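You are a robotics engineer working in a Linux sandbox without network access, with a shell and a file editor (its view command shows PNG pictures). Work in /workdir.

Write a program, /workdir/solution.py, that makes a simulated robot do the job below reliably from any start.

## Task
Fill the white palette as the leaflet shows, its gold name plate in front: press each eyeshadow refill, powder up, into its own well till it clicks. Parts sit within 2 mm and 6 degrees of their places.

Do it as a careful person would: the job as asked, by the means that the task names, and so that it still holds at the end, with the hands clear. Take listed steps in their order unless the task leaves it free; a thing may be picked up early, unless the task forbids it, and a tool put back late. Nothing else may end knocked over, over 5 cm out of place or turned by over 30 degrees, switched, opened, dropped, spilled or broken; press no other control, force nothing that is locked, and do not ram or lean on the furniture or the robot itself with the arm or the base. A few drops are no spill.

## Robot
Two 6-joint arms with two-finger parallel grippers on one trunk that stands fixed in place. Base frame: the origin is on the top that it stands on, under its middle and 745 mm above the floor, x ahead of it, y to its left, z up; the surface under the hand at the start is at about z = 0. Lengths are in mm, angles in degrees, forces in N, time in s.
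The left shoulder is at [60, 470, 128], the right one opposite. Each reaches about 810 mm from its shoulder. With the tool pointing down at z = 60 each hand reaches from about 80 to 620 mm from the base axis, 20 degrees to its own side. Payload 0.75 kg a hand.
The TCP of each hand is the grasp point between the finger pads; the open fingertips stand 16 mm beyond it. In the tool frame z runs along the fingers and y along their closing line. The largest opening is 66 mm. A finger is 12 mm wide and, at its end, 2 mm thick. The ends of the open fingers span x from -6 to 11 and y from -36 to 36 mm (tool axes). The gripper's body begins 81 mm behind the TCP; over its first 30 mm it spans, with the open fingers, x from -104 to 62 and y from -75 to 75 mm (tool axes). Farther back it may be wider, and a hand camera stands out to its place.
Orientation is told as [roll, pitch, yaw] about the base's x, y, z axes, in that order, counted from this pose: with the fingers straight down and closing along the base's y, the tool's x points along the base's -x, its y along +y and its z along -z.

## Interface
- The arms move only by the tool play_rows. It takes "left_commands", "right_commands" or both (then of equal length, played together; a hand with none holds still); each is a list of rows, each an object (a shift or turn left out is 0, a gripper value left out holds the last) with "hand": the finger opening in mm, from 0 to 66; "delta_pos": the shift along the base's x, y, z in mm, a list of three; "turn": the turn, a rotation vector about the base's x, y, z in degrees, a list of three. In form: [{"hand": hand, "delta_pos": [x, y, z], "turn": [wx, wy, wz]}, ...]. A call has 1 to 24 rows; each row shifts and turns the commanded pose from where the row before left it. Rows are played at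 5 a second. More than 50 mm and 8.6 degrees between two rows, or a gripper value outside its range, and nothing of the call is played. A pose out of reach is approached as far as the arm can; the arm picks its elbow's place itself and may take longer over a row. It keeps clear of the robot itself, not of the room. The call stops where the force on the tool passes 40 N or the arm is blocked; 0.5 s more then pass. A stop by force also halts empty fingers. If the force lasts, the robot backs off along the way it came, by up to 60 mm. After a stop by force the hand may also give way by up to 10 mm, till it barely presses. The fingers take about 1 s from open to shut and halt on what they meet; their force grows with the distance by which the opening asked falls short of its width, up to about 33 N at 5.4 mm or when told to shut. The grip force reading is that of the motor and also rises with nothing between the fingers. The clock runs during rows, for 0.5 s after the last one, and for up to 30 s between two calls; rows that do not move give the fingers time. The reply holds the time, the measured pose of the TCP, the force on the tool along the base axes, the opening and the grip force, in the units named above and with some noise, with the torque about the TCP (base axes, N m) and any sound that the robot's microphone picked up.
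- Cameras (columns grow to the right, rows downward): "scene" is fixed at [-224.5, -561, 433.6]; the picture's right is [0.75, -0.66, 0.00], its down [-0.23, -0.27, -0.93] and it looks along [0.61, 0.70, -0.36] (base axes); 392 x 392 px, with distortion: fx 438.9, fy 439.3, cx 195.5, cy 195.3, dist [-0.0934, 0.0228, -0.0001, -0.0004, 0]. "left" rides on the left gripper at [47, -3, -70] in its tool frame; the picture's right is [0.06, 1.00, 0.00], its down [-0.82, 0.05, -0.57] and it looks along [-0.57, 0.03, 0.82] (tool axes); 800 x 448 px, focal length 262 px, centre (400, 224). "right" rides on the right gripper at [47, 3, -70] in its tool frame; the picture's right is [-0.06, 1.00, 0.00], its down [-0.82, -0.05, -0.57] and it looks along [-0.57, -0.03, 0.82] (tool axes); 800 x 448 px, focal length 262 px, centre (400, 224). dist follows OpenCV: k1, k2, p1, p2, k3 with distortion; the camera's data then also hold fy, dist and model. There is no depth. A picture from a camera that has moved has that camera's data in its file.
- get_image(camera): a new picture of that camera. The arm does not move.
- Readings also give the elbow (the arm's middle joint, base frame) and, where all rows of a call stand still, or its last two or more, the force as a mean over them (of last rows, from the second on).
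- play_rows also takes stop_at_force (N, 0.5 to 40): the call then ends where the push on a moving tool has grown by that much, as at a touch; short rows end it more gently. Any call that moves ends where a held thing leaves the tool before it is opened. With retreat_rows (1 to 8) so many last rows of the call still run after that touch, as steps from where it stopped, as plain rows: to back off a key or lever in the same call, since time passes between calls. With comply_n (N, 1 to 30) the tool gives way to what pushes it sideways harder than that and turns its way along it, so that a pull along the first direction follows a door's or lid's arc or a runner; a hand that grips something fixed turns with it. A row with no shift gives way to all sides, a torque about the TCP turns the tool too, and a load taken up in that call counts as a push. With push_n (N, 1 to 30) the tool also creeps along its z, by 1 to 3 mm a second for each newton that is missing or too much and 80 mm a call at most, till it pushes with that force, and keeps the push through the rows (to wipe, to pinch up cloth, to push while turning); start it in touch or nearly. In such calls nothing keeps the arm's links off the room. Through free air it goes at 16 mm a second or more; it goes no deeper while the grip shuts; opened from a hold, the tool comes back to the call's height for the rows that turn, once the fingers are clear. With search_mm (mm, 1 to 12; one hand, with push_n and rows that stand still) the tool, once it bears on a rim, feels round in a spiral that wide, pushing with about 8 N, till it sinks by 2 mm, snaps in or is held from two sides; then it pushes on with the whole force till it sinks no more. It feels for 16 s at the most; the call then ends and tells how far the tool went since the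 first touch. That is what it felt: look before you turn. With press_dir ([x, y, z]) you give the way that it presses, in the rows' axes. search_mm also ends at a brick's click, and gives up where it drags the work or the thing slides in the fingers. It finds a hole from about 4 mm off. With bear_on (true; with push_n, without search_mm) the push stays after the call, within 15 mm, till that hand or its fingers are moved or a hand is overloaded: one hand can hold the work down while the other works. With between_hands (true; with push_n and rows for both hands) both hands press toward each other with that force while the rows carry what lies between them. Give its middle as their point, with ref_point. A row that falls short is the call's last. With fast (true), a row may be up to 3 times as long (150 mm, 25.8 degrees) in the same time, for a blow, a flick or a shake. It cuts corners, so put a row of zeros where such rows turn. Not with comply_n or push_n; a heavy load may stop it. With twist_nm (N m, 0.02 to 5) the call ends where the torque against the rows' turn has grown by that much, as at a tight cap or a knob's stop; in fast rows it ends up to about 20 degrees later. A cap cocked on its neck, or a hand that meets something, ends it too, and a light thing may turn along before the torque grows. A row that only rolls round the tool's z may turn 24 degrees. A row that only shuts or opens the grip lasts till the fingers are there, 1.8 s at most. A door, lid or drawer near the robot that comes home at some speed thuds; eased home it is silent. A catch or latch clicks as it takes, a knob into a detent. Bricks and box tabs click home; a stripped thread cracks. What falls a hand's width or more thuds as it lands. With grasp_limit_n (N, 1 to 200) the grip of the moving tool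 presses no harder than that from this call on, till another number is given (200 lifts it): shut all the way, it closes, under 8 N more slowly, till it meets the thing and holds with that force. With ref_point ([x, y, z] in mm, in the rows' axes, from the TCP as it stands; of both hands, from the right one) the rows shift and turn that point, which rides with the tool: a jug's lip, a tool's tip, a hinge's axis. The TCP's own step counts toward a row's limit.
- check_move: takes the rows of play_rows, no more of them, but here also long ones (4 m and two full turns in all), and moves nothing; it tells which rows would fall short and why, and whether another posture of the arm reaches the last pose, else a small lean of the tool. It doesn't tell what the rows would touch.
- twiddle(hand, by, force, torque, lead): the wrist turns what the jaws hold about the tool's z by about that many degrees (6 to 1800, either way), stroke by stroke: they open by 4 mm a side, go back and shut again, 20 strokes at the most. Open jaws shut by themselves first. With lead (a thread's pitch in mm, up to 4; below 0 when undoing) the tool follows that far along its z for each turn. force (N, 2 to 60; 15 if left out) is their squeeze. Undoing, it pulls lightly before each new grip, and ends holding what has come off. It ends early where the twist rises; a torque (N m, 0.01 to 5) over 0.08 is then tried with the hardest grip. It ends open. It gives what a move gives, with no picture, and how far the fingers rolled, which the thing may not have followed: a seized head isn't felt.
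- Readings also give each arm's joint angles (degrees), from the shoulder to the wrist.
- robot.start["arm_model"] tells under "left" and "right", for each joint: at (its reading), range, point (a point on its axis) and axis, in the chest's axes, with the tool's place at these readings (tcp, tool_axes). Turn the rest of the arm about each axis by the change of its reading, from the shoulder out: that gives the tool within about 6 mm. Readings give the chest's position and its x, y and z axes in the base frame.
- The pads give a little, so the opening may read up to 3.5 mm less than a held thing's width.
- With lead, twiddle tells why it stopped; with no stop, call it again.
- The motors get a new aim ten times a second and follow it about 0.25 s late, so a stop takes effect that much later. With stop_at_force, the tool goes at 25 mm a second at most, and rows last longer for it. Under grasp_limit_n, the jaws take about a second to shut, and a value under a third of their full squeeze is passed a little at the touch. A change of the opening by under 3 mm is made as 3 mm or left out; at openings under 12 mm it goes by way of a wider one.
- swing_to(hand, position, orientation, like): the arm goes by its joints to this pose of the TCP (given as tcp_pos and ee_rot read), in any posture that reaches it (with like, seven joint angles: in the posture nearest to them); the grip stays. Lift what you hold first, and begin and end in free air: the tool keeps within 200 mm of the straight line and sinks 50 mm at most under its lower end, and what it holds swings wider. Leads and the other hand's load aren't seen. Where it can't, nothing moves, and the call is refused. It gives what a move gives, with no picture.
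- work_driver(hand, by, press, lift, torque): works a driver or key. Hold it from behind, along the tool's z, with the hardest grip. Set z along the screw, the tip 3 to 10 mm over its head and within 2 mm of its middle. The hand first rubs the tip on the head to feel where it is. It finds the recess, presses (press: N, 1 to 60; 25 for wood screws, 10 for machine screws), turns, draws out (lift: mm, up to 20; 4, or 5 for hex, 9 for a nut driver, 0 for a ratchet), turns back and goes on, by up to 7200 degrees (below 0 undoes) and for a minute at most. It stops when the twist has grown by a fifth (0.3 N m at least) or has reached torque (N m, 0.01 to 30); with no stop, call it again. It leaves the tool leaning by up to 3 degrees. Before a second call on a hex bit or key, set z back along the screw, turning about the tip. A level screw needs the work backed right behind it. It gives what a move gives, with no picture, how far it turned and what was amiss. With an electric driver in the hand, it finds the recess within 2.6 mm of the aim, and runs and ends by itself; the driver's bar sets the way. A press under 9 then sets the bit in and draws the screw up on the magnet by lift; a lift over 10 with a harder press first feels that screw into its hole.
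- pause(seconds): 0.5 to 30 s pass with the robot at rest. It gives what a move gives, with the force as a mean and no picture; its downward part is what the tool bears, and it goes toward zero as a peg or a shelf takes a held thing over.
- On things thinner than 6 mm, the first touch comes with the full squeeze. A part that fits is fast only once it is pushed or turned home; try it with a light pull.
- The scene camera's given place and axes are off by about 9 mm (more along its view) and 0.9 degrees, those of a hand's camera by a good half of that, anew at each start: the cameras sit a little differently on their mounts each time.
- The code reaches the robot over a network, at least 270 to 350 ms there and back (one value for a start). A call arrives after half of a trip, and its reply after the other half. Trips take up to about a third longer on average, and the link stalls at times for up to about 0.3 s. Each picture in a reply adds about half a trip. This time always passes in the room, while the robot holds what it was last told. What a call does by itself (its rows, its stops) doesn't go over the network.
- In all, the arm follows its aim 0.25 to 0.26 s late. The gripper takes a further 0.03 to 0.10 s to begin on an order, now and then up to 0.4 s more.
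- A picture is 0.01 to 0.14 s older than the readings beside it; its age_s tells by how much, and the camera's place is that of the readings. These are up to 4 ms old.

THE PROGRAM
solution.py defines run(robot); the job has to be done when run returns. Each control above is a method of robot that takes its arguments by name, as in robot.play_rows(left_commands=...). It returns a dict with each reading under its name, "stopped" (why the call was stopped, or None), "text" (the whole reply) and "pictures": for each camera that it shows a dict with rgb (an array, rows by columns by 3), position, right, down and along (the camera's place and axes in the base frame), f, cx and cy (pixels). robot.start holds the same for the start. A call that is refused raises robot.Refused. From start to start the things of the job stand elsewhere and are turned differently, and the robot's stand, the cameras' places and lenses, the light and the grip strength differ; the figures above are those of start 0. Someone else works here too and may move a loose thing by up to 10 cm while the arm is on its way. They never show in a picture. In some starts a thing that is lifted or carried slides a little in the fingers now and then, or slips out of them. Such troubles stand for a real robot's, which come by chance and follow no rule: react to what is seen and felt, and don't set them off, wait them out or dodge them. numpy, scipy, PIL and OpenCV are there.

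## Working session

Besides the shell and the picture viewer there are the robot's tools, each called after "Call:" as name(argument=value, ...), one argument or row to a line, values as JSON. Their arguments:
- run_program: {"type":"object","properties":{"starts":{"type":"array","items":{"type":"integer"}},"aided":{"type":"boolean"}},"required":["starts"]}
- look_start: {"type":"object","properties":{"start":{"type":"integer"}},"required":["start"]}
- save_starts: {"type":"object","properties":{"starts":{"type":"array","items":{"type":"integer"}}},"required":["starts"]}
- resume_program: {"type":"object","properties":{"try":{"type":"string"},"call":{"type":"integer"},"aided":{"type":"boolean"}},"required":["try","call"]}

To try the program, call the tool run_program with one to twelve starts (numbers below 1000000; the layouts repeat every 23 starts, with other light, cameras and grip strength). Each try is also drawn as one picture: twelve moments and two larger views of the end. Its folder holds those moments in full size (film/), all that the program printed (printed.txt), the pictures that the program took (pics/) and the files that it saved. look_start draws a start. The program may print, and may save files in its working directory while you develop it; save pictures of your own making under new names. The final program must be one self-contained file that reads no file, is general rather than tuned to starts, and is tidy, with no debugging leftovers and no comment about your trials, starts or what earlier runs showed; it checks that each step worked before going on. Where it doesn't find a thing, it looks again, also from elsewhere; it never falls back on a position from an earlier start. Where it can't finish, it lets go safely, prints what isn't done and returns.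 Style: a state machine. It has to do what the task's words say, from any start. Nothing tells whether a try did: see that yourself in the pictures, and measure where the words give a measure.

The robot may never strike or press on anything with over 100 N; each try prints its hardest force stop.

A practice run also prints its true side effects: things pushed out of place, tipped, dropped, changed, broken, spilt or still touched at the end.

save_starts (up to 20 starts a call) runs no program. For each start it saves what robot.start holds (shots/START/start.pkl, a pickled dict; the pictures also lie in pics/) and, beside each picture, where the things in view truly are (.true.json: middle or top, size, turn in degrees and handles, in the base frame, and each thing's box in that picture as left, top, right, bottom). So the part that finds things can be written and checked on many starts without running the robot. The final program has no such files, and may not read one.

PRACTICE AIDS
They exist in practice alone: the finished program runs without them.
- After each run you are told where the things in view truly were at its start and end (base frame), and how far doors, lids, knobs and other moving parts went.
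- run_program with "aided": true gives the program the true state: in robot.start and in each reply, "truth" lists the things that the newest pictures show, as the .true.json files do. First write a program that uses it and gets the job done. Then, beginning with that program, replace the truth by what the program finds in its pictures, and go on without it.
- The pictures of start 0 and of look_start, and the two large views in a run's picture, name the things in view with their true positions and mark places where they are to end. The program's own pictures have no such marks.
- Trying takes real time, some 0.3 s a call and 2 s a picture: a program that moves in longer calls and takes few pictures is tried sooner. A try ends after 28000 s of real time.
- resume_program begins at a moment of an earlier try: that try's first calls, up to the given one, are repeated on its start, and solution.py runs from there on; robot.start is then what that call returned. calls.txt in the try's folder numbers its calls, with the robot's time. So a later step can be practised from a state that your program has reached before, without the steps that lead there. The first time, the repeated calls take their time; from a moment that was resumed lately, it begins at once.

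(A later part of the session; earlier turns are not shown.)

```bash
cd /workdir; wc -l src/*.py; cat src/a_base.py; cat dev/build.sh
```

```text
  261 src/a_base.py
  423 src/b_see.py
  281 src/c_arm.py
  642 src/d_job.py
 1607 total
"""Fills the palette with the eyeshadow refills as its leaflet shows.

Lengths are in mm, angles in degrees, poses are 4 x 4 matrices. A refill's pose is that of the
middle of its powder; the palette's is that of the middle of its top, with y away from the name plate.
"""
import itertools
from collections import Counter
from dataclasses import dataclass

import cv2
import numpy as np
from numpy.linalg import inv, norm
from scipy.ndimage import gaussian_filter1d, maximum_filter
from scipy.spatial.transform import Rotation

BOARD_TOP = 9.0
BOARD_END = 480.0  # the leaflet leans back from beyond it
PALETTE_TOP = 25.0
PALETTE_HALF = np.array([75.0, 83.0])
WELL_HALF = 15.4
PITCH = 46.0
WELLS = [np.array([x * PITCH, y * PITCH + 8, 0]) for y in (1, 0, -1) for x in (1, 0, -1)]  # in the leaflet's order
REFILL_HEIGHT = 13.0
LYING = BOARD_TOP + REFILL_HEIGHT  # the height of the powder of a refill on the board
STANDS_OUT = 6.0  # a seated refill above the palette
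POWDER_HALF = 13.18
TIP = np.array([3.2, 0.0, 16.0])  # between the fingertips, in the tool frame
FINGER = np.array([[-2, 0, 16], [8.3, 0, 16], [8.3, 2, 16], [20, 21, -37], [28, 27, -47], [24, 21, -67],
                   [1, 47, -66], [-35, 9, -68], [-20, 5, -45]])  # its outline as the hand's camera sees it
DOWN = np.diag([-1.0, 1.0, -1.0])  # the tool's axes at zero roll, pitch and yaw
SIDES = np.array([[1.0, 0, 0], [0, 1, 0], [-1, 0, 0], [0, -1, 0]])
CORNERS = SIDES + np.roll(SIDES, 1, 0)


# ---------------------------------------------------------------- geometry

def pose(R=np.eye(3), t=(0, 0, 0)):
    T = np.eye(4)
    T[:3, :3], T[:3, 3] = R, t
    return T


def turn(vector):
    return Rotation.from_rotvec(vector, degrees=True).as_matrix()


def turn_of(R):
    return Rotation.from_matrix(R).as_rotvec(degrees=True)


def yawed(angle):
    return turn([0, 0, angle])


def yaw_of(T):
    return np.degrees(np.arctan2(T[1, 0], T[0, 0]))


def tilt_of(T):
    return np.degrees(np.arccos(min(1.0, T[2, 2])))


def wrap(angle, period=360.0):
    return (angle + period / 2) % period - period / 2


def apply(T, points):
    return np.asarray(points, float) @ T[:3, :3].T + T[:3, 3]


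def unit(v):
    return v / np.maximum(norm(v, axis=-1, keepdims=True), 1e-9)


def raised(T, height):
    return pose(t=[0, 0, height]) @ T


def difference(goal, T):
    """The shift and the turn that take T to goal."""
    return np.r_[goal[:3, 3] - T[:3, 3], turn_of(goal[:3, :3] @ T[:3, :3].T)]


def grid(*spans):
    return np.stack(np.meshgrid(*spans, indexing='ij'), -1).astype(float)


def gap(T, half, points):
    """How far the points lie outside a rectangle at T, seen from above; below 0 inside it."""
    beyond = abs(apply(inv(T), points)[..., :2]) - half
    return norm(np.maximum(beyond, 0), axis=-1) + np.minimum(beyond.max(-1), 0)


def squared_up(T, yaw):
    """The pose of a square thing, counted from the side that comes nearest to that yaw."""
    return T @ pose(yawed(90 * np.round((yaw - yaw_of(T)) / 90)))


# ---------------------------------------------------------------- pictures and edges

def sample(image, uv):
    flat = np.asarray(uv, np.float32).reshape(-1, 2)
    padded = np.concatenate([flat, np.zeros((512 - len(flat) % 512, 2), np.float32)]).reshape(-1, 512, 2)
    out = cv2.remap(image, padded, None, cv2.INTER_LINEAR, borderMode=cv2.BORDER_REPLICATE)
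    return out.reshape(-1, *image.shape[2:])[:len(flat)].reshape(*uv.shape[:-1], *image.shape[2:])


def blur(image, sigma):
    return cv2.GaussianBlur(image, (0, 0), sigma)


def grow(mask, by):
    return cv2.dilate(mask, np.ones((2 * by + 1, 2 * by + 1), np.uint8))


def shade(colour, ground):
    """A colour against the neutral ground beside it: two hues and, counting less, the brightness."""
    r, g, b = np.moveaxis(np.log((colour + 8) / (ground + 8)), -1, 0)
    return np.stack([r - g, 0.7 * (g - b), 0.17 * (r + g + b)], -1)


class View:
    """A hand camera's picture. cam is the camera's pose; hidden marks what the fingers and their load cover."""

    def __init__(self, picture):
        self.image = np.asarray(picture['rgb'], np.float32)
        self.shades = 8 * shade(self.image, 128)
        self.f = picture['f']
        self.centre = np.array([picture['cx'], picture['cy']]) - 0.5
        self.size = np.array(self.image.shape[1::-1])
        axes = np.array([picture['right'], picture['down'], picture['along']]).T
        self.cam = pose(Rotation.from_matrix(axes).as_matrix(), picture['position'])
        self.hidden = np.zeros(self.image.shape[:2], np.uint8)

    def pixel(self, Q):
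        return Q[..., :2] / np.maximum(Q[..., 2:], 1.0) * self.f + self.centre

    def project(self, T, points):
        """Where the points of a thing at T (camera frame) show."""
        return self.pixel(apply(T, points))

    def shows(self, uv, hidden):
        return ((uv > 4) & (uv < self.size - 5)).all(-1) & (sample(hidden, uv) == 0)

    def hide_fingers(self, tool, opening):
        for side in (-1, 1):
            outline = self.project(tool, (FINGER + [0, opening / 2, 0]) * [1, side, 1])
            cv2.fillPoly(self.hidden, [outline.round().astype(np.int32)], 1)

    def hidden_with(self, refills, height=REFILL_HEIGHT):
        """What is hidden once refills at these poses cover their part of the picture, too."""
        mask = self.hidden.copy()
        for T in refills:
            corners = apply(T, grid((-15, 15), (-15, 15), (0, -height)).reshape(-1, 3))
            if corners[:, 2].min() > 1:
                cv2.fillConvexPoly(mask, cv2.convexHull(self.pixel(corners).round().astype(np.int32)), 1)
        return mask

    def from_above(self, image, z, step):
        """The image laid on the level plane at z: its points, its values and where it is seen."""
        points = grid(np.arange(120, 500, step), np.arange(-560, 560, step), [z])[:, :, 0]
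        Q = apply(inv(self.cam), points)
        uv = self.pixel(Q)
        return points, sample(image, uv), self.shows(uv, grow(self.hidden, 3)) & (Q[..., 2] > 20)


class Edges:
    """Points on a model's edges, each with the edge's direction and the way out of its face."""

    def __init__(self, points=(), along=(), out=()):
        self.points, self.along, self.out = (np.array(a, float).reshape(-1, 3) for a in (points, along, out))

    def __len__(self):
        return len(self.points)

    def __getitem__(self, k):
        return Edges(self.points[k], self.along[k], self.out[k])

    def __add__(self, other):
        return Edges(np.r_[self.points, other.points], np.r_[self.along, other.along], np.r_[self.out, other.out])

    def frame(self, view, T):
        """Each point's pixel, with the edge's tangent and outward normal in the picture."""
        uv = view.project(T, self.points)
        t = unit(view.project(T, self.points + 0.1 * self.along) - uv)
        n = np.c_[t[:, 1], -t[:, 0]]
        return uv, t, n * np.sign(np.sum(n * (view.project(T, self.points + 0.1 * self.out) - uv), 1))[:, None]


def line(a, b, out, step):
    a, b = np.array(a, float), np.array(b, float)
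    count = int(norm(b - a) / step) + 1
    return Edges(np.linspace(a, b, count), [unit(b - a)] * count, [out] * count)


def rectangle(centre, half, step, trim, sign=1):
    edges, half = Edges(), np.r_[half, 0]
    for d, e in zip(SIDES, np.roll(SIDES, -1, 0)):
        middle, span = centre + d * half, e * (half - trim)
        edges += line(middle - span, middle + span, sign * d, step)
    return edges


def find_edges(view, image, edges, T, reach, least, first=False):
    """Seeks each edge along its normal: a fall in a grey image, any change in a colour image.

    Takes the strongest one nearby or, with first, the innermost clear one. Returns pixels, normals and success.
    """
    uv, t, n = edges.frame(view, T)
    s = np.arange(-reach - 3, reach + 3.01, 0.5)
    across = uv[:, None] + n[:, None] * s[:, None]
    profile = np.mean([sample(image, across + t[:, None] * k) for k in range(-2, 3)], 0)
    slope = 2 * gaussian_filter1d(profile, 1.4, axis=1, order=1)
    slope = norm(slope, axis=2) if slope.ndim == 3 else -slope
    peaks = slope * ((slope >= np.roll(slope, 1, 1)) & (slope > np.roll(slope, -1, 1)) & (slope > least) & (abs(s) <= reach))
    if first:
        k = (peaks > 0.4 * peaks.max(1, keepdims=True)).argmax(1)
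    else:
        k = (peaks * np.exp(-0.5 * (s / reach) ** 2)).argmax(1)
    a, b, c = (slope[np.arange(len(k)), k + d] for d in (-1, 0, 1))
    offset = s[k] + np.clip(0.25 * (a - c) / np.minimum(a - 2 * b + c, -1e-9), -0.5, 0.5)
    return uv + n * offset[:, None], n, peaks.max(1) > 0


def fit_pose(view, T, points, seen, normals, scale, prior, slack):
    """Robust least squares for a thing's pose in the camera; slack is how far it may lie from prior."""
    hold = 0.25 / np.r_[slack[:3], np.radians(slack[3:])] ** 2
    for _ in range(5):
        Q = apply(T, points)
        miss = np.sum((view.pixel(Q) - seen) * normals, 1)
        d = (np.c_[normals, -np.sum(normals * Q[:, :2], 1) / Q[:, 2]] * view.f / Q[:, 2:]) @ T[:3, :3]
        J = np.c_[d, np.cross(points, d)]
        weight = 1 / (1 + (miss / scale) ** 2) ** 2
        off = inv(prior) @ T
        pull = hold * np.r_[off[:3, 3], np.radians(turn_of(off[:3, :3]))]
        step = -np.linalg.solve(J.T @ (J * weight[:, None]) + np.diag(hold), J.T @ (weight * miss) + pull)
        T = T @ pose(turn(np.degrees(step[3:])), step[:3])
    return T, abs(np.sum((view.project(T, points) - seen) * normals, 1))


# ---------------------------------------------------------------- finding the fingers

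def find_fingers(view, nominal, opening):
    """The tool's pose in its camera, from the outline of the open fingertips, and the share of it that fits."""
    edges = Edges()
    for s in (-1, 1):
        y = s * opening / 2
        edges += line([0.3, y, 16], [6.2, y, 16], [0, s, 0], 0.8)
        edges += line([-1.88, y, 14.5], [-4.0, y, 2], [0, s, 0], 1.1)
        edges += line([8.6, y + s * 1.8, 14.5], [10.9, y + s * 1.8, 8], [-1, 0, 0], 0.8)
    image = view.image.max(2)
    smooth = np.minimum(blur(image, 1.5), np.median(image[:image.shape[0] // 2]))
    shifts = grid(*[np.arange(-25, 25.1, 1.25)] * 3).reshape(-1, 3)
    n = edges[::2].frame(view, nominal)[2]
    uv = view.project(nominal, edges[::2].points + shifts[:, None])
    score = (sample(smooth, uv - 2.5 * n) + sample(smooth, uv - 7 * n) - 2 * sample(smooth, uv + 2.5 * n)).mean(1)
    T = nominal @ pose(t=shifts[score.argmax()])
    for reach in (4, 3, 2):
        seen, n, ok = find_edges(view, image, edges, T, reach, 1.5)
        T, miss = fit_pose(view, T, edges.points[ok], seen[ok], n[ok], 0.8, nominal, [20, 20, 20, 0.5, 0.1, 0.5])
    return T, np.sum(miss < 0.8) / len(edges)
#!/bin/sh
# usage: build.sh [extra dev files]
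cd /workdir && cat src/a_base.py src/b_see.py src/c_arm.py src/d_job.py "$@" > solution.py && python3 -c "import ast;ast.parse(open('solution.py').read())" && wc -l solution.py
```

```bash
cd /workdir; cat src/b_see.py
```

```text
# ---------------------------------------------------------------- colours and the leaflet

PLATE = grid(np.arange(-50, 51, 5), (-73, -66), [0]).reshape(-1, 3)


def unlikeness(seen, wanted):
    """Under 1 where two shades may be the same powder."""
    play = 0.11 + 0.15 * norm(wanted[..., :2], axis=-1)
    return np.hypot(norm((seen - wanted)[..., :2], axis=-1) / play, (seen - wanted)[..., 2] / 0.25)


def painted(shades, wanted):
    """Where the shades are the wanted one, lit or dim, rather than a grey."""
    def away(a, b):
        return np.min([norm(shades - tint, axis=2) for tint in np.linspace(a, b, 8)], 0)

    off = away(wanted, wanted * [0.5, 0.5, 1] - [0, 0, 0.3])
    return off < np.minimum(away([0, 0, -0.28], [0, 0, 0.4]), 0.12 + 0.25 * norm(wanted[:2]))


def is_gold(tint):
    return tint[1] > 0.2 and 0 < tint[0] < tint[1]


def printed_squares(view):
    """The middles of the small, solid patches that are darker than what is around them."""
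    dark = blur(view.image.min(2), 0.6)
    ink = dark < 0.7 * cv2.morphologyEx(dark, cv2.MORPH_CLOSE, np.ones((31, 31), np.uint8))
    ink = cv2.morphologyEx(ink.astype(np.uint8), cv2.MORPH_OPEN, np.ones((5, 5), np.uint8))
    _, _, stats, middles = cv2.connectedComponentsWithStats(ink, connectivity=4)
    width, height, area = stats[:, 2:].T
    return middles[(area > 50) & (area < 1000) & (area > 0.45 * np.maximum(width, height) ** 2)]


def read_leaflet(view):
    """The shade for each well, from the leaflet's picture of the full palette, or None."""
    wells = np.array(WELLS)[:, :2]
    patch = grid(*[np.arange(-6, 7, 3)] * 2).reshape(-1, 2)
    between = grid((-23, 23), (31, -15)).reshape(-1, 1, 2) + patch / 3
    squares = printed_squares(view)
    best, clearest = None, 0.15
    for middle in squares:
        for x, y in itertools.permutations(sorted(squares - middle, key=norm)[1:7], 2):
            if x[1] * y[0] - x[0] * y[1] < 0.8 * norm(x) * norm(y) or not 0.6 < norm(x) / norm(y) < 1.7:
                continue
            misses = norm((middle + (wells - wells[4]) / PITCH @ [x, y])[:, None] - squares, axis=2)
            hit = misses.min(1) < 0.25 * norm(x)
            H = cv2.findHomography(wells[hit], squares[misses.argmin(1)[hit]])[0] if hit.sum() >= 7 else None
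            if H is None:
                continue
            uv = [cv2.perspectiveTransform(points, H) for points in (wells[:, None] + patch, between, PLATE[None, :, :2])]
            if not all(view.shows(points, view.hidden).all() for points in uv):
                continue
            colours, paper, plate = (np.median(sample(view.image, points), 1) for points in uv)
            shades = shade(colours, paper.mean(0))
            apart = np.sort(norm(shades[:, None] - shades, axis=2), 1)[:, 1].min()
            if is_gold(shade(plate[0], paper.mean(0))) and apart > clearest:
                best, clearest = shades, apart
    return best


# ---------------------------------------------------------------- finding the palette

OUTLINE = rectangle(np.zeros(3), PALETTE_HALF, 4, 12)
PLATE_RIM = rectangle(np.array([0, -69.5, 0.1]), (60, 7.5), 3, 2, -1)
CLOSE, ROUGH = [10, 10, 3, 1, 1, 5], [30, 30, 20, 5, 5, 10]  # the slack of a fit, by how good its guess is


def well_rims(wells):
    return sum((rectangle(WELLS[k], (WELL_HALF, WELL_HALF), 2.5, 2.5, -1) for k in wells), Edges())


def fit_palette(view, T, filled, empty, reaches, slack):
    """Refines the palette's pose in the camera.

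    Returns it, how many more edge points fit than miss, and the share that fits in the worse of its two directions.
    """
    prior, grey = T, view.image.min(2)
    white = OUTLINE + well_rims(empty)
    facing = np.sum((inv(T)[:3, 3] - OUTLINE.points) * OUTLINE.out, 1) > 0
    white.points[:len(OUTLINE), 2] -= facing * (PALETTE_TOP - BOARD_TOP)  # a side that faces the camera ends at its foot
    tinted = sum((rectangle(WELLS[k] + [0, 0, STANDS_OUT], (POWDER_HALF, POWDER_HALF), 4, 3) for k in filled), PLATE_RIM)
    edges = white + tinted
    closeness = np.clip(120 / inv(T)[2, 3], 1, 1.6)
    for reach in np.round(closeness * np.array(reaches)):
        hidden = view.hidden_with([T @ pose(t=WELLS[k] + [0, 0, STANDS_OUT + 1]) for k in filled], STANDS_OUT + 1)
        found = find_edges(view, grey, white, T, reach, 1.5), find_edges(view, view.shades, tinted, T, reach, 0.12, True)
        seen, n, ok = (np.concatenate(a) for a in zip(*found))
        visible = np.r_[view.shows(view.project(T, white.points), grow(hidden, 4)),
                        view.shows(view.project(T, tinted.points), grow(view.hidden, 4))] & (apply(T, edges.points)[:, 2] > 20)
        ok &= visible
        T, miss = fit_pose(view, T, edges.points[ok], seen[ok], n[ok], max(0.7, reach / 2.5), prior, slack)
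    good = np.zeros(len(edges), bool)
    good[ok] = miss < np.maximum(1.0, 0.4 * view.f / apply(T, edges.points[ok])[:, 2])
    ways = abs(edges.out[:, :2]).T > 0.5
    return T, 2 * good.sum() - visible.sum(), min(good[way].sum() / max(30, visible[way].sum()) for way in ways)


def palette_guesses(view, near=None, higher=0.0, step=2.0):
    """The likeliest poses of the palette, near a given one or anywhere, by its edges in the view from above."""
    points, flat, seen = view.from_above(np.log(view.image.min(2) + 20), PALETTE_TOP + higher, step)
    slope = np.dstack(np.gradient(blur(flat, 1.0)))
    slope = blur(slope * seen[..., None] / (norm(slope, axis=2, keepdims=True) + 0.04), 1.0)
    edges = OUTLINE + OUTLINE + PLATE_RIM + well_rims(range(len(WELLS)))
    half = int(115 / step)
    slope = cv2.copyMakeBorder(slope, half, half, half, half, cv2.BORDER_CONSTANT)
    allowed = True if near is None else norm((points - near[:3, 3])[..., :2], axis=2) < 30
    found = []
    for yaw in np.arange(0, 360, 6) if near is None else yaw_of(near) + np.arange(-9, 10, 3):
        R = yawed(yaw)
        template = np.zeros((2 * half + 1, 2 * half + 1, 2), np.float32)
        cells = ((edges.points @ R.T)[:, :2] / step).round().astype(int) + half
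        np.add.at(template, tuple(cells.T), -(edges.out @ R.T)[:, :2])
        score = cv2.matchTemplate(slope, template, cv2.TM_CCORR) * allowed
        found.append((score.max(), pose(R, points[np.unravel_index(score.argmax(), score.shape)])))
    scores = np.array([score for score, _ in found])
    best = np.flatnonzero(scores == maximum_filter(scores, 7, mode='wrap'))
    return [found[k][1] for k in sorted(best, key=lambda k: -scores[k])[:6]]


def shows_plate(view, T):
    """Whether the name plate is in view, and gold, where a palette at T has it."""
    plate, white = (view.project(T, PLATE * [1, y, 1] + [0, shift, 0]) for y, shift in ((1, 0), (0, -58)))
    seen = view.shows(plate, view.hidden)
    return seen.sum() >= 10 and is_gold(shade(*(np.median(sample(view.image, uv[seen]), 0) for uv in (plate, white))))


def find_palette(view, filled, empty, guess=None):
    """The palette's pose in the camera, or None. Seeks it at the guess (base frame), near it, then everywhere."""
    def plausible(T):
        turned_as_before = guess is not None and abs(wrap(yaw_of(view.cam @ T) - yaw_of(guess))) < 35
        return tilt_of(view.cam @ T) < 10 and (turned_as_before or shows_plate(view, T))

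    def best_of(fits):
        """The rows of wells look alike, so the best fit also has to beat those that lie one row aside."""
        best = max((fit for fit in fits if plausible(fit[0])), key=lambda fit: fit[1], default=(None, 0, 0))
        if best[1] <= 0:
            return best
        aside = [fit_palette(view, best[0] @ pose(t=PITCH * d), filled, empty, (3, 2), CLOSE) for d in SIDES]
        better = [fit for fit in aside if fit[1] > best[1] and plausible(fit[0])]
        return best_of(better) if better else best

    found, searches = [], [(None, [0])]
    if guess is not None:
        found.append(fit_palette(view, inv(view.cam) @ guess, filled, empty, (10, 7, 5, 3, 2), CLOSE))
        T, score, share = best_of(found)
        if score > 70 and share > 0.8:
            return T
        searches = [(guess, [0, 5, -5]), (guess, [10, -10, 15, -15])] + searches
    for near, heights in searches:
        for G in itertools.chain(*(palette_guesses(view, near, higher) for higher in heights)):
            found.append(fit_palette(view, inv(view.cam) @ G, filled, empty, (8, 6, 4, 3, 2, 2), ROUGH))
        T, score, share = best_of(found)
        if score > 95 and share > 0.8:
            break
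    return T if score > 95 and share > 0.66 else None


# ---------------------------------------------------------------- finding the refills

FLAT = [5, 5, 0.3, 0.2, 0.2, 5]  # the slack of a fit where the refill lies flat
BY_SIZE = [5, 5, 2, 0.2, 0.2, 5]  # the same, where its size is to tell its distance


def refill_edges(T):
    """The powder's outline, and the body's outline as the camera sees it from where it is."""
    eye, body = inv(T)[:3, 3], Edges()
    for d, e in zip(SIDES, np.roll(SIDES, -1, 0)):
        if eye @ d > 24:
            foot = 14.75 * d - [0, 0, 12.5]
            body += line(foot - 12.5 * e, foot + 12.5 * e, d, 1.2)
        if (eye @ d > 15) != (eye @ e > 15):
            corner = 14.8 * (d + e)
            body += line(corner - [0, 0, 3.5], corner - [0, 0, 11.5], e if eye @ d > 15 else d, 1.0)
    return rectangle(np.zeros(3), (POWDER_HALF, POWDER_HALF), 1.2, 1.5), body


def search_refill(view, guesses, radius):
    """Slides each guess (camera frame) in its own plane to where a plain square shows best. The best come first."""
    scale = view.f / guesses[0][2, 3]
    gx, gy = (cv2.Sobel(blur(view.shades, 0.8), -1, *d) / 8 for d in ((1, 0), (0, 1)))
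    tensor = blur(np.dstack([(gx * gx).sum(2), (gx * gy).sum(2), (gy * gy).sum(2)]), max(0.6, 0.4 * scale))
    span = np.arange(-radius, radius + 0.1, 0.75)
    shifts = grid(span, span, [0]).reshape(-1, 3)
    rim = rectangle(np.zeros(3), (13.7, 13.7), 4, 2)
    inner = rim.points * (1 - max(2.5, 5 / scale) / 13.7)
    found = []
    for T in guesses:
        n = rim.frame(view, T)[2]
        across = np.c_[n[:, 0] ** 2, 2 * n[:, 0] * n[:, 1], n[:, 1] ** 2]
        edge, plain = (abs((sample(tensor, view.project(T, P + shifts[:, None])) * across).sum(2)) ** 0.25
                       for P in (rim.points, inner))
        sides = (edge - plain).reshape(len(shifts), 4, -1).mean(2)
        score = sides.mean(1) + sides.min(1)
        found.append((score.max(), T @ pose(t=shifts[score.argmax()])))
    return sorted(found, key=lambda f: -f[0])


def fit_refill(view, T, slack, whole):
    """Refines a refill's pose in the camera, by its powder or its whole outline. Also tells how much of the powder fits."""
    prior = T
    for k, reach in enumerate(np.maximum(2, np.round(np.array([4.5, 3, 2.5, 2, 1.6]) * view.f / T[2, 3]) / 2)):
        powder, body = refill_edges(T)
        parts = [(powder, True)] + [(body, False)] * (whole and k > 0 and len(body) > 0)
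        points = np.vstack([edges.points for edges, _ in parts])
        found = [find_edges(view, view.shades, edges, T, reach, 0.12, first) for edges, first in parts]
        seen, n, ok = (np.concatenate(a) for a in zip(*found))
        T, miss = fit_pose(view, T, points[ok], seen[ok], n[ok], max(0.8, reach / 2.5), prior, slack)
    good = np.zeros(len(points))
    good[ok] = miss < max(1.0, 0.5 * view.f / T[2, 3])
    return T, good[:len(powder)].mean()


def measure_refill(view, guesses, radius, slack, whole=True):
    """The pose of the refill near the guesses (all in the base frame), and how clearly it shows."""
    found = search_refill(view, [inv(view.cam) @ G for G in guesses], radius)[:max(3, len(guesses) // 3)][:6]
    fits = [fit_refill(view, T, slack, whole) for _, T in found]
    return max(((view.cam @ T, share * search_refill(view, [T], 1.5)[0][0]) for T, share in fits), key=lambda fit: fit[1])


class Hold:
    """How a refill's rim looked when the fingers shut on it. Later pictures tell by that how it has slid."""
    RIM = rectangle(np.zeros(3), (13.7, 13.7), 2.5, 2)
    ACROSS = RIM.points[:, None] + RIM.out[:, None] * np.arange(-1.8, 1.9, 0.45)[:, None]
    SHIFTS = grid(np.arange(-7, 7.1, 0.5), [0], np.arange(-7.5, 3.1, 0.75)).reshape(-1, 3)

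    def __init__(self, view, T):
        self.first = self.latest = T  # in the camera frame
        self.pattern = self.profiles(view, T, self.ACROSS)

    @staticmethod
    def profiles(view, T, points):
        hues = blur(view.shades, 0.8) * np.float32([1, 1, 0.3])  # in these, shadows hardly show
        change = np.diff(sample(hues, view.project(T, points)), axis=-2)
        return change / (norm(change, axis=(-2, -1), keepdims=True) + 0.08)

    def likeness(self, view, T, shifts):
        return (self.profiles(view, T, self.ACROSS + shifts[:, None, None]) * self.pattern).sum((2, 3)).mean(1)

    def follow(self, view):
        """The refill's pose in the camera now, or None if it does not show."""
        found = [(self.likeness(view, self.latest, np.zeros((1, 3)))[0] + 0.06, self.latest)]
        for pitch in range(-21, 22, 3):
            T = self.first @ pose(turn([0, pitch, 0]))
            likeness = self.likeness(view, T, self.SHIFTS)
            found.append((likeness.max(), T @ pose(t=self.SHIFTS[likeness.argmax()])))
        likeness, T = max(found, key=lambda f: f[0])
        if likeness < 0.3:
            return None
        self.latest = T
        return T


def turned_a_little(T):
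    return [T @ pose(yawed(angle), [0, 0, z]) for angle in (0, -3, 3, -7, 7) for z in (0, -3, 3)]


def powder_colours(view, T):
    return sample(view.image, view.project(inv(view.cam) @ T, grid(*[np.arange(-9, 10, 3)] * 2, [0]).reshape(-1, 3)))


@dataclass
class Sighting:
    """A refill as it was seen, lying flat on the board."""
    pose: np.ndarray
    shade: np.ndarray
    clearness: float


class Overview:
    """A picture laid on the plane of the refills' powder, in which they stand out from the board by their shade."""
    CLEAR = 0.33

    def __init__(self, view, palette):
        self.view, self.palette = view, palette
        self.points, self.flat, self.seen = view.from_above(view.image, LYING, 2.0)
        self.seen &= norm(self.points - view.cam[:3, 3], axis=2) < min(420, 2 * view.cam[2, 3] - 30)
        self.bare = self.seen & (gap(palette, PALETTE_HALF, self.points) > 8)

    def ground(self, point):
        """The board's colour around the point."""
        near = np.argsort(norm(self.points[self.bare] - point, axis=1))[:2500]
        return np.median(self.flat[self.bare][near], 0)

    def tint(self, T):
        """The shade of a powder at T."""
        return shade(np.median(powder_colours(self.view, T), 0), self.ground(T[:3, 3]))

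    def patches(self):
        """The middles of the patches that are as large as a refill and tinted or black."""
        if self.bare.sum() < 500:
            return []
        shades = shade(blur(self.flat, 1.0), self.ground(self.points[self.seen].mean(0)))
        standing_out = np.maximum(norm(shades[..., :2], axis=2), -0.4 * shades[..., 2]) * self.seen
        standing_out = blur(cv2.erode(standing_out, np.ones((9, 9), np.uint8)), 1.5)
        peaks = (standing_out == maximum_filter(standing_out, 15)) & (standing_out > 0.07)
        return self.points[peaks][np.argsort(-standing_out[peaks])[:14]]

    def specks(self, known, wanted):
        """The places on the board that show most of that shade, leaving out the known parts of the picture."""
        unknown = self.view.shows(self.view.project(inv(self.view.cam), self.points), known)
        paint = painted(shade(self.flat, self.ground(self.points[self.seen].mean(0))), wanted)
        paint = blur(np.float32(paint & unknown & self.seen), 6)
        peaks = (paint == maximum_filter(paint, 21)) & (paint > 0.025) & (self.points[..., 0] < BOARD_END - 25)
        return self.points[peaks][np.argsort(-paint[peaks])[:5]]

    def toward(self, point, z):
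        """Where the camera's ray through the point is at that height."""
        eye = self.view.cam[:3, 3]
        return eye + (point - eye) * (eye[2] - z) / (eye[2] - point[2])

    def sighting(self, point):
        """The refill that the camera sees toward the point, or None."""
        guesses = [pose(yawed(yaw), self.toward(point, z)) for z in (LYING, LYING - 6) for yaw in range(0, 90, 6)]
        T, clearness = measure_refill(self.view, guesses, 9, BY_SIZE)
        shades = shade(powder_colours(self.view, T), self.ground(point))
        tint = np.median(shades, 0)
        even = np.percentile(norm(shades - tint, axis=1), 80) < 0.1 + 0.1 * norm(tint)
        in_view = self.view.shows(self.view.project(inv(self.view.cam) @ T, 15 * CORNERS), self.view.hidden).all()
        if clearness < self.CLEAR or not even or not in_view or (norm(tint[:2]) < 0.09 and tint[2] > -0.25):
            return None
        T[:3, 3] = self.toward(T[:3, 3], (T[2, 3] + LYING) / 2)  # neither its size nor the arm tells the distance well
        return Sighting(T, tint, clearness)

    def on_board(self):
        """The refills that lie flat on the board."""
        found = [self.sighting(point) for point in self.patches() if gap(self.palette, PALETTE_HALF, point) > 5]
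        return [s for s in found if s and gap(self.palette, PALETTE_HALF, apply(s.pose, 13 * CORNERS)).min() > 0]


# ---------------------------------------------------------------- finding a refill that has tumbled

MIDDLE = np.array([0, 0, -REFILL_HEIGHT / 2])
BOX = grid((-14.3, 14.3), (-14.3, 14.3), (-6, 6)).reshape(-1, 3)  # a refill's rounded corners, from its middle
FACES = [*(('wall', BOX @ d > 0) for d in SIDES), ('powder', BOX[:, 2] > 0), ('underside', BOX[:, 2] < 0)]
LIES = [yawed(yaw) @ turn([tilt, 0, 0]) for tilt in (0, 40, 90, 140, 180) for yaw in range(0, 360 if tilt % 180 else 90, 10)]


SCORES = []
def likeliest(fits):
    return max(fits, key=lambda fit: fit[0], default=(0.0, None))


class CloseUp:
    """The part of a view around a point, seen straight on, without what is known to be something else.

    A refill shows in it by its edges and its paint, which is on all of it but the rim and the mirror-like underside.
    """
    STEP, HALF = 0.6, 75

    def __init__(self, overview, known, point, wanted):
        view, span = overview.view, self.STEP * np.arange(-self.HALF, self.HALF + 1)
        self.point, self.toward, self.eye = point, overview.toward, view.cam[:3, 3]
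        self.frame = pose(Rotation.align_vectors(point - self.eye, [0, 0, 1])[0].as_matrix(), self.eye)
        self.distance = norm(point - self.eye)
        uv = view.project(inv(view.cam) @ self.frame, grid(span, span, [self.distance])[:, :, 0].swapaxes(0, 1))
        shades = shade(blur(sample(view.image, uv), 0.7), overview.ground(point))
        change = norm(np.dstack(np.gradient(shades, axis=(0, 1))), axis=2)
        edges = view.shows(uv, grow(view.hidden, 2)) * blur(change / (change + 0.03), 0.8)
        self.edges = edges - blur(edges, 4) / 2
        self.seen = np.float32(view.shows(uv, known))
        self.paint = self.seen * painted(shades, wanted)
        aside = gap(overview.palette, PALETTE_HALF, point)
        self.floors = [BOARD_TOP] * int(aside > -15) + [PALETTE_TOP - 5, PALETTE_TOP + 5] * int(aside < 30)

    def oddness(self, T):
        """How far the pose is from resting on a floor and, on the open board, from doing so with a whole face."""
        lowest = apply(T, BOX)[:, 2].min()
        afloat = abs(lowest - np.clip(lowest, self.floors[0], self.floors[-1]))
        return P[0] * afloat + abs(wrap(tilt_of(T), 90)) * (P[1] if self.floors[-1] == BOARD_TOP else P[2])

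    def match(self, T):
        """Slides a refill with its middle at T to where it fits best at that height. Returns the score and the pose."""
        C = inv(self.frame) @ T
        corners = apply(C, BOX * P[5])
        uv = (corners[:, :2] / corners[:, 2:] - C[:2, 3] / C[2, 3]) * self.distance / self.STEP
        low = uv.min(0) - 2
        paint, lines = np.zeros((2, *np.minimum(np.ptp(uv, axis=0)[::-1] + 5, 2 * self.HALF).astype(int)), np.uint8)
        for name, face in FACES:
            if (corners[face].mean(0) - C[:3, 3]) @ corners[face].mean(0) < 0:
                outline = cv2.convexHull((16 * (uv[face] - low)).astype(np.int32))
                cv2.fillConvexPoly(paint, outline, int(name != 'underside'), shift=4)
                if P[3] and name == 'powder': cv2.polylines(paint, [outline], True, 0, P[3], shift=4)
                cv2.polylines(lines, [outline], True, 1, shift=4)
        both, area, edges = (cv2.matchTemplate(image, np.float32(drawn), cv2.TM_CCORR)
                             for image, drawn in ((self.paint, paint), (self.seen, paint), (self.edges, lines)))
        score = P[6] * both / (area + self.paint.sum() - both + 150) + edges / (lines.sum() * (1 - P[4]) + 250 * P[4]) - self.oddness(T)
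        shift = self.STEP * (np.unravel_index(score.argmax(), score.shape)[::-1] - low - self.HALF)
        return score.max(), pose(T[:3, :3], self.toward(apply(self.frame, [*shift, self.distance]), T[2, 3]))

    def refine(self, fit):
        for step in (8, 8, 4, 4, 2):
            for *spin, farther in step * np.r_[np.eye(4), -np.eye(4)]:
                R, middle = fit[1][:3, :3], fit[1][:3, 3]
                fit = likeliest([fit, self.match(pose(turn(spin) @ R, middle + farther * unit(middle - self.eye)))])
        return fit

    def search(self):
        """The score and the pose of the middle of the refill that fits best."""
        fits = [self.match(pose(R, self.toward(self.point, z + (BOX @ R[2]).max()))) for R in LIES for z in self.floors]
        return likeliest(map(self.refine, sorted(fits, key=lambda fit: -fit[0])[:8]))


def find_tumbled(view, palette, wanted, others, guess=None):
    """The pose of the refill of that shade, however it lies, or None. others are the poses of the other refills."""
    overview, to_camera = Overview(view, palette), inv(view.cam)
    if overview.bare.sum() < 500:
        return None
    known, plate = view.hidden_with([to_camera @ T for T in others]), apply(to_camera @ palette, PLATE_RIM.points)
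    if plate[:, 2].max() > 10:
        cv2.fillConvexPoly(known, cv2.convexHull(view.pixel(plate[plate[:, 2] > 10]).astype(np.int32)), 1)
    known = grow(known, 4)
    if guess is None:
        fits = [CloseUp(overview, known, point, wanted).search() for point in overview.specks(known, wanted)]
    else:
        close_up = CloseUp(overview, known, apply(guess, MIDDLE), wanted)
        fits = [close_up.refine(close_up.match(guess @ pose(t=MIDDLE)))]
    score, T = likeliest(fit for fit in fits if view.shows(view.project(to_camera @ fit[1], BOX), view.hidden).sum() > 5)
    SCORES.append(score)
    return T @ pose(t=-MIDDLE) if score > P[7] else None
P = [0.006, 0.004, 0.0007, 2, 0.4, 1.0, 0.5, 0.55]
```

```bash
cd /workdir; cat src/c_arm.py
```

```text
# ---------------------------------------------------------------- the arms

TRAVEL_HEIGHT = 60.0  # of the fingertips


class Trouble(Exception):
    """A step did not go as it should."""


def hand_at(point, heading=0.0, lean=0.0):
    """The tool's pose with its fingertips at the point, leaning toward its camera's side."""
    R = yawed(heading) @ turn([0, -lean, 0]) @ DOWN
    return pose(R, np.asarray(point, float) - R @ TIP)


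def heading_of(hand):
    return yaw_of(hand @ pose(DOWN))


def upright(hand, height):
    """The hand's pose without its lean, with the fingertips at that height."""
    return hand_at([*apply(hand, TIP)[:2], height], heading_of(hand))


def at_least(hand, height):
    """The hand's pose, raised as far as it takes to have the fingertips at that height."""
    return raised(hand, max(0.0, height - apply(hand, TIP)[2]))


def eased(path):
    """The same path with steps that grow shorter toward its end, so that the arm does not swing past it."""
    left = np.cumsum(np.minimum(1, 0.2 * np.arange(len(path) + 4)))
    left = left[:np.searchsorted(left, len(path) - 1 - 1e-6) + 1]
    at = (len(path) - 1) * (1 - left[::-1] / left[-1])
    return np.transpose([np.interp(at, np.arange(len(path)), joint) for joint in path.T])


class Kinematics:
    JOINTS = [0, 1, 3, 4, 5, 6]  # the third of the seven readings is fixed

    def __init__(self, start, side):
        model = {key: np.array(value) for key, value in start['arm_model'][side].items()}
        chest = pose(np.array(start['chest axes']).T, start['chest position'])
        self.at = model['at'][self.JOINTS]
        self.limits = model['range'][self.JOINTS]
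        self.points = apply(chest, model['point'][self.JOINTS])
        self.axes = unit(model['axis'][self.JOINTS]) @ chest[:3, :3].T
        self.tool = chest @ pose(Rotation.from_matrix(model['tool_axes'].T).as_matrix(), model['tcp'])

    def forward(self, q):
        """The tool's pose and its Jacobian."""
        T, axes, points = np.eye(4), [], []
        for axis, point, R in zip(self.axes, self.points, turn(self.axes * (q - self.at)[:, None])):
            axes.append(T[:3, :3] @ axis)
            points.append(apply(T, point))
            T = T @ pose(R, point - R @ point)
        T = T @ self.tool
        return T, np.vstack([np.radians(np.cross(axes, T[:3, 3] - points)).T, np.transpose(axes)])

    def inverse(self, goal, q):
        """The joint angles near q that reach the goal, or None."""
        q = np.array(q, float)
        for _ in range(20):
            T, J = self.forward(q)
            error = difference(goal, T)
            if abs(error).max() < 2e-3:
                return q
            step = np.linalg.solve(J.T @ J + 1e-4 * np.eye(6), J.T @ error)
            q += step * min(1, 20 / abs(step).max())
        return None


class Arm:
    """One arm with its camera. Poses in and out are true ones: the readings as corrected by what the camera saw.

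    Friction lets each joint trail its aim, so every move aims that far beyond its goal.
    """
    LOAD_FRICTION, SAG = 0.0022, 0.0031  # of the shoulder, for each mm of reach

    def __init__(self, robot, side, sounds):
        self.robot, self.side, self.sounds = robot, side, sounds
        self.sign = 1 if side == 'left' else -1
        self.model = Kinematics(robot.start, side)
        self.shoulder = self.model.points[1]
        self.twist, self.shift = np.eye(3), np.zeros(3)
        self.friction = np.array([0.18, 0.2, 0.42, 0.18, 0.24, 0.22])
        self.take(robot.start)
        self.reset_aim()
        self.shut = False
        self.nominal = inv(View(robot.start['pictures'][side]).cam) @ self.read
        self.tool, self.tool_fit = self.nominal, 0.0  # the tool in its camera, and how well the fingers showed it

    # ---- readings and pictures

    def take(self, reply):
        read = {key[len(self.side) + 1:]: value for key, value in reply.items() if key.startswith(self.side)}
        self.read = pose(Rotation.from_euler('xyz', read['ee_rot'], degrees=True).as_matrix() @ DOWN, read['tcp_pos'])
        angles = np.array(read['joint angles'])[Kinematics.JOINTS]
        self.q = self.model.inverse(self.read, angles)
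        if self.q is None:
            self.q = angles
        self.opening = read['opening']
        self.listen(reply)

    def listen(self, reply):
        self.sounds += [text for text in reply.get('text', '').splitlines() if text.startswith('heard')]

    def corrected(self, read):
        return pose(self.twist @ read[:3, :3], read[:3, 3] + self.shift)

    def as_read(self, T):
        return pose(self.twist.T @ T[:3, :3], T[:3, 3] - self.shift)

    @property
    def now(self):
        return self.corrected(self.read)

    def look(self):
        reply = self.robot.get_image(camera=self.side)
        self.listen(reply)
        return self.view_of(reply)

    def view_of(self, reply):
        view = View(reply['pictures'][self.side])
        if self.tool_fit < 0.8 and self.opening > 60:
            self.tool, self.tool_fit = max(find_fingers(view, self.nominal, self.opening),
                                           (self.tool, self.tool_fit), key=lambda fit: fit[1])
        view.hide_fingers(self.tool, self.opening)
        return self.place(view)

    def place(self, view):
        view.cam = self.now @ inv(self.tool)
        return view

    def level(self, view, palette):
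        """Corrects tilt and height by the palette (camera frame), which lies flat. Returns its pose."""
        self.twist = turn(np.degrees(np.cross((view.cam @ palette)[:3, 2], [0, 0, 1]))) @ self.twist
        self.shift[2] += PALETTE_TOP - (self.place(view).cam @ palette)[2, 3]
        return self.place(view).cam @ palette

    # ---- reach

    def bearing(self, T):
        """The direction from the shoulder to the pose."""
        x, y, _ = T[:3, 3] - self.shoulder
        return np.degrees(np.arctan2(y, x))

    def roll(self, hand):
        return wrap(heading_of(hand) - self.bearing(hand))

    def solve(self, goal, q):
        """The joint angles for a pose that is within reach, or None."""
        q = self.model.inverse(self.as_read(goal), q)
        if q is None or q[2] < 8 or (q < self.model.limits[:, 0] + 3).any() or (q > self.model.limits[:, 1] - 3).any():
            return None
        return q

    def strain(self, *goals):
        """How awkward the worst of the poses is; infinite for a nearly straight elbow or wrist, or a wound-up wrist."""
        worst = 0.0
        for goal in goals:
            seed = [-self.sign * self.bearing(goal), 30, 50, 0, 100, self.sign * self.roll(goal)]
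            q = self.solve(goal, seed) if abs(seed[5]) < 140 else None
            if q is None or q[2] < 26 or abs(q[3]) > 70 or q[4] < 24:
                return np.inf
            worst = max(worst, max(0, 48 - q[2]) / 15 + (q[5] / 110) ** 2)
        return worst

    def path(self, goals, step):
        """The joint angles on the way through the goals. The way arcs round the shoulder, so it stays within reach."""
        T, path = self.now, [self.q]
        for goal in goals:
            swing = self.bearing(goal) - self.bearing(T)
            spin = swing + self.roll(goal) - self.roll(T)
            rest = turn_of(yawed(-spin) @ goal[:3, :3] @ T[:3, :3].T)
            a, b = T[:3, 3] - self.shoulder, yawed(-swing) @ (goal[:3, 3] - self.shoulder)
            count = 1 + int(max(norm(goal[:3, 3] - T[:3, 3]) / step, (abs(spin) / 1.5 + norm(rest)) / min(3.8, step / 2)))
            for part in np.arange(1, count + 1) / count:
                point = self.shoulder + yawed(swing * part) @ (a + (b - a) * part)
                path.append(self.solve(pose(yawed(spin * part) @ turn(rest * part) @ T[:3, :3], point), path[-1]))
                if path[-1] is None:
                    raise Trouble(f'the {self.side} arm cannot reach {goal[:3, 3].round()}')
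            T = goal

    # ---- moves

    def aim_for(self, q, ways=0):
        """What the joints must aim at to be at q while each turns that way (from -1 to 1)."""
        load = np.eye(6)[1] * norm((self.model.forward(q)[0][:3, 3] - self.shoulder)[:2])
        return q + ways * (self.friction + self.LOAD_FRICTION * load) - self.SAG * load

    def reset_aim(self):
        self.aim, self.moves = self.aim_for(self.q), 0

    def learn(self, start, ways):
        """Where the joints came to rest tells what they aim at and how much friction they have."""
        slid = (self.q - start) * ways > 0.15
        stuck = np.clip(self.aim, self.aim_for(self.q, -1), self.aim_for(self.q, 1))
        surprise = np.where(slid, self.aim_for(self.q, ways), stuck) - self.aim
        self.moves += 1
        self.aim = self.aim + surprise * max(0.3, 1 / self.moves)
        self.friction -= 0.05 * slid * ways * np.clip(surprise, -0.6, 0.6)

    def play(self, rows):
        for k in range(0, len(rows), 24):
            try:
                reply = self.robot.play_rows(**{self.side + '_commands': rows[k:k + 24]})
            except self.robot.Refused as refusal:
                self.reset_aim()
                raise Trouble(f'a move was refused: {refusal}')
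            self.take(reply)
            if reply['stopped'] or 'now the measured one' in reply['text']:
                self.reset_aim()
                raise Trouble(f"the {self.side} arm stopped: {reply['stopped'] or 'it fell short'}")

    def rows_to(self, aims):
        """The rows that lead the joints' aims through these, each within a row's limits."""
        poses, rows = [self.model.forward(aim)[0] for aim in (self.aim, *aims)], []
        for a, b in zip(poses, poses[1:]):
            step = difference(b, a)
            count = 1 + int(max(norm(step[:3]) / 45, norm(step[3:]) / 8))
            rows += [{'delta_pos': (step[:3] / count).tolist(), 'turn': (step[3:] / count).tolist()}] * count
        return rows

    def move(self, *goals, step=22.0, opening=None, down=False):
        """Moves through the goals. With down, the hand is meant to bear on something and the shoulder keeps leaning."""
        path = self.path(goals, step)
        ways = np.clip(np.diff(path, axis=0) / 0.15, -1, 1)
        if down:
            ways[:, 1] = 1
        aims = np.array([self.aim_for(q, way) for q, way in zip(path, np.r_[ways[:1], ways])])
        if step > 3:
            aims = eased(aims)
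        rows = self.rows_to(aims)
        if opening is not None:
            rows[0], self.shut = {**rows[0], 'hand': float(opening)}, False
        self.aim = aims[-1]
        self.play(rows)
        if not down:
            self.learn(path[0], ways[-1])

    def lower_to(self, goal, step, above, below):
        """Comes down to the goal, and again if it ends more than that above or below it."""
        self.move(goal, step=step)
        for _ in range(2):
            height = self.now[2, 3] - goal[2, 3]
            if height < -below:
                self.move(raised(goal, 10), step=step)
            if not -below <= height <= above:
                self.move(goal, step=step)

    def grip(self, opening):
        self.shut = opening == 0
        self.play([{'hand': float(opening)}, {}, {}])

    def rise(self, height=TRAVEL_HEIGHT):
        """Lifts the fingertips to that height; a stretched arm draws back as it does."""
        lift = height - apply(self.now, TIP)[2]
        if lift > 8:
            goal = raised(self.now, lift)
            q = self.solve(goal, self.q)
            if q is None or q[2] < 20:
                goal[:3, 3] += 0.6 * lift * unit((self.shoulder - goal[:3, 3]) * [1, 1, 0])
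            self.move(goal, step=10)

    def travel(self, goal, opening=None):
        """Goes to the goal above all that lies on the board."""
        way = [goal]
        if norm(difference(goal, self.now)[[0, 1, 5]]) > 25:
            self.rise()
            way = [at_least(goal, TRAVEL_HEIGHT)] + way * int(apply(goal, TIP)[2] < TRAVEL_HEIGHT)
        self.move(*way, step=28, opening=opening)

    def park(self):
        """Goes up and out to its own side."""
        goal = hand_at(self.shoulder * [1, 1, 0] + [240, -20 * self.sign, 170])
        if norm(goal[:3, 3] - self.now[:3, 3]) > 60:
            self.travel(goal)
```

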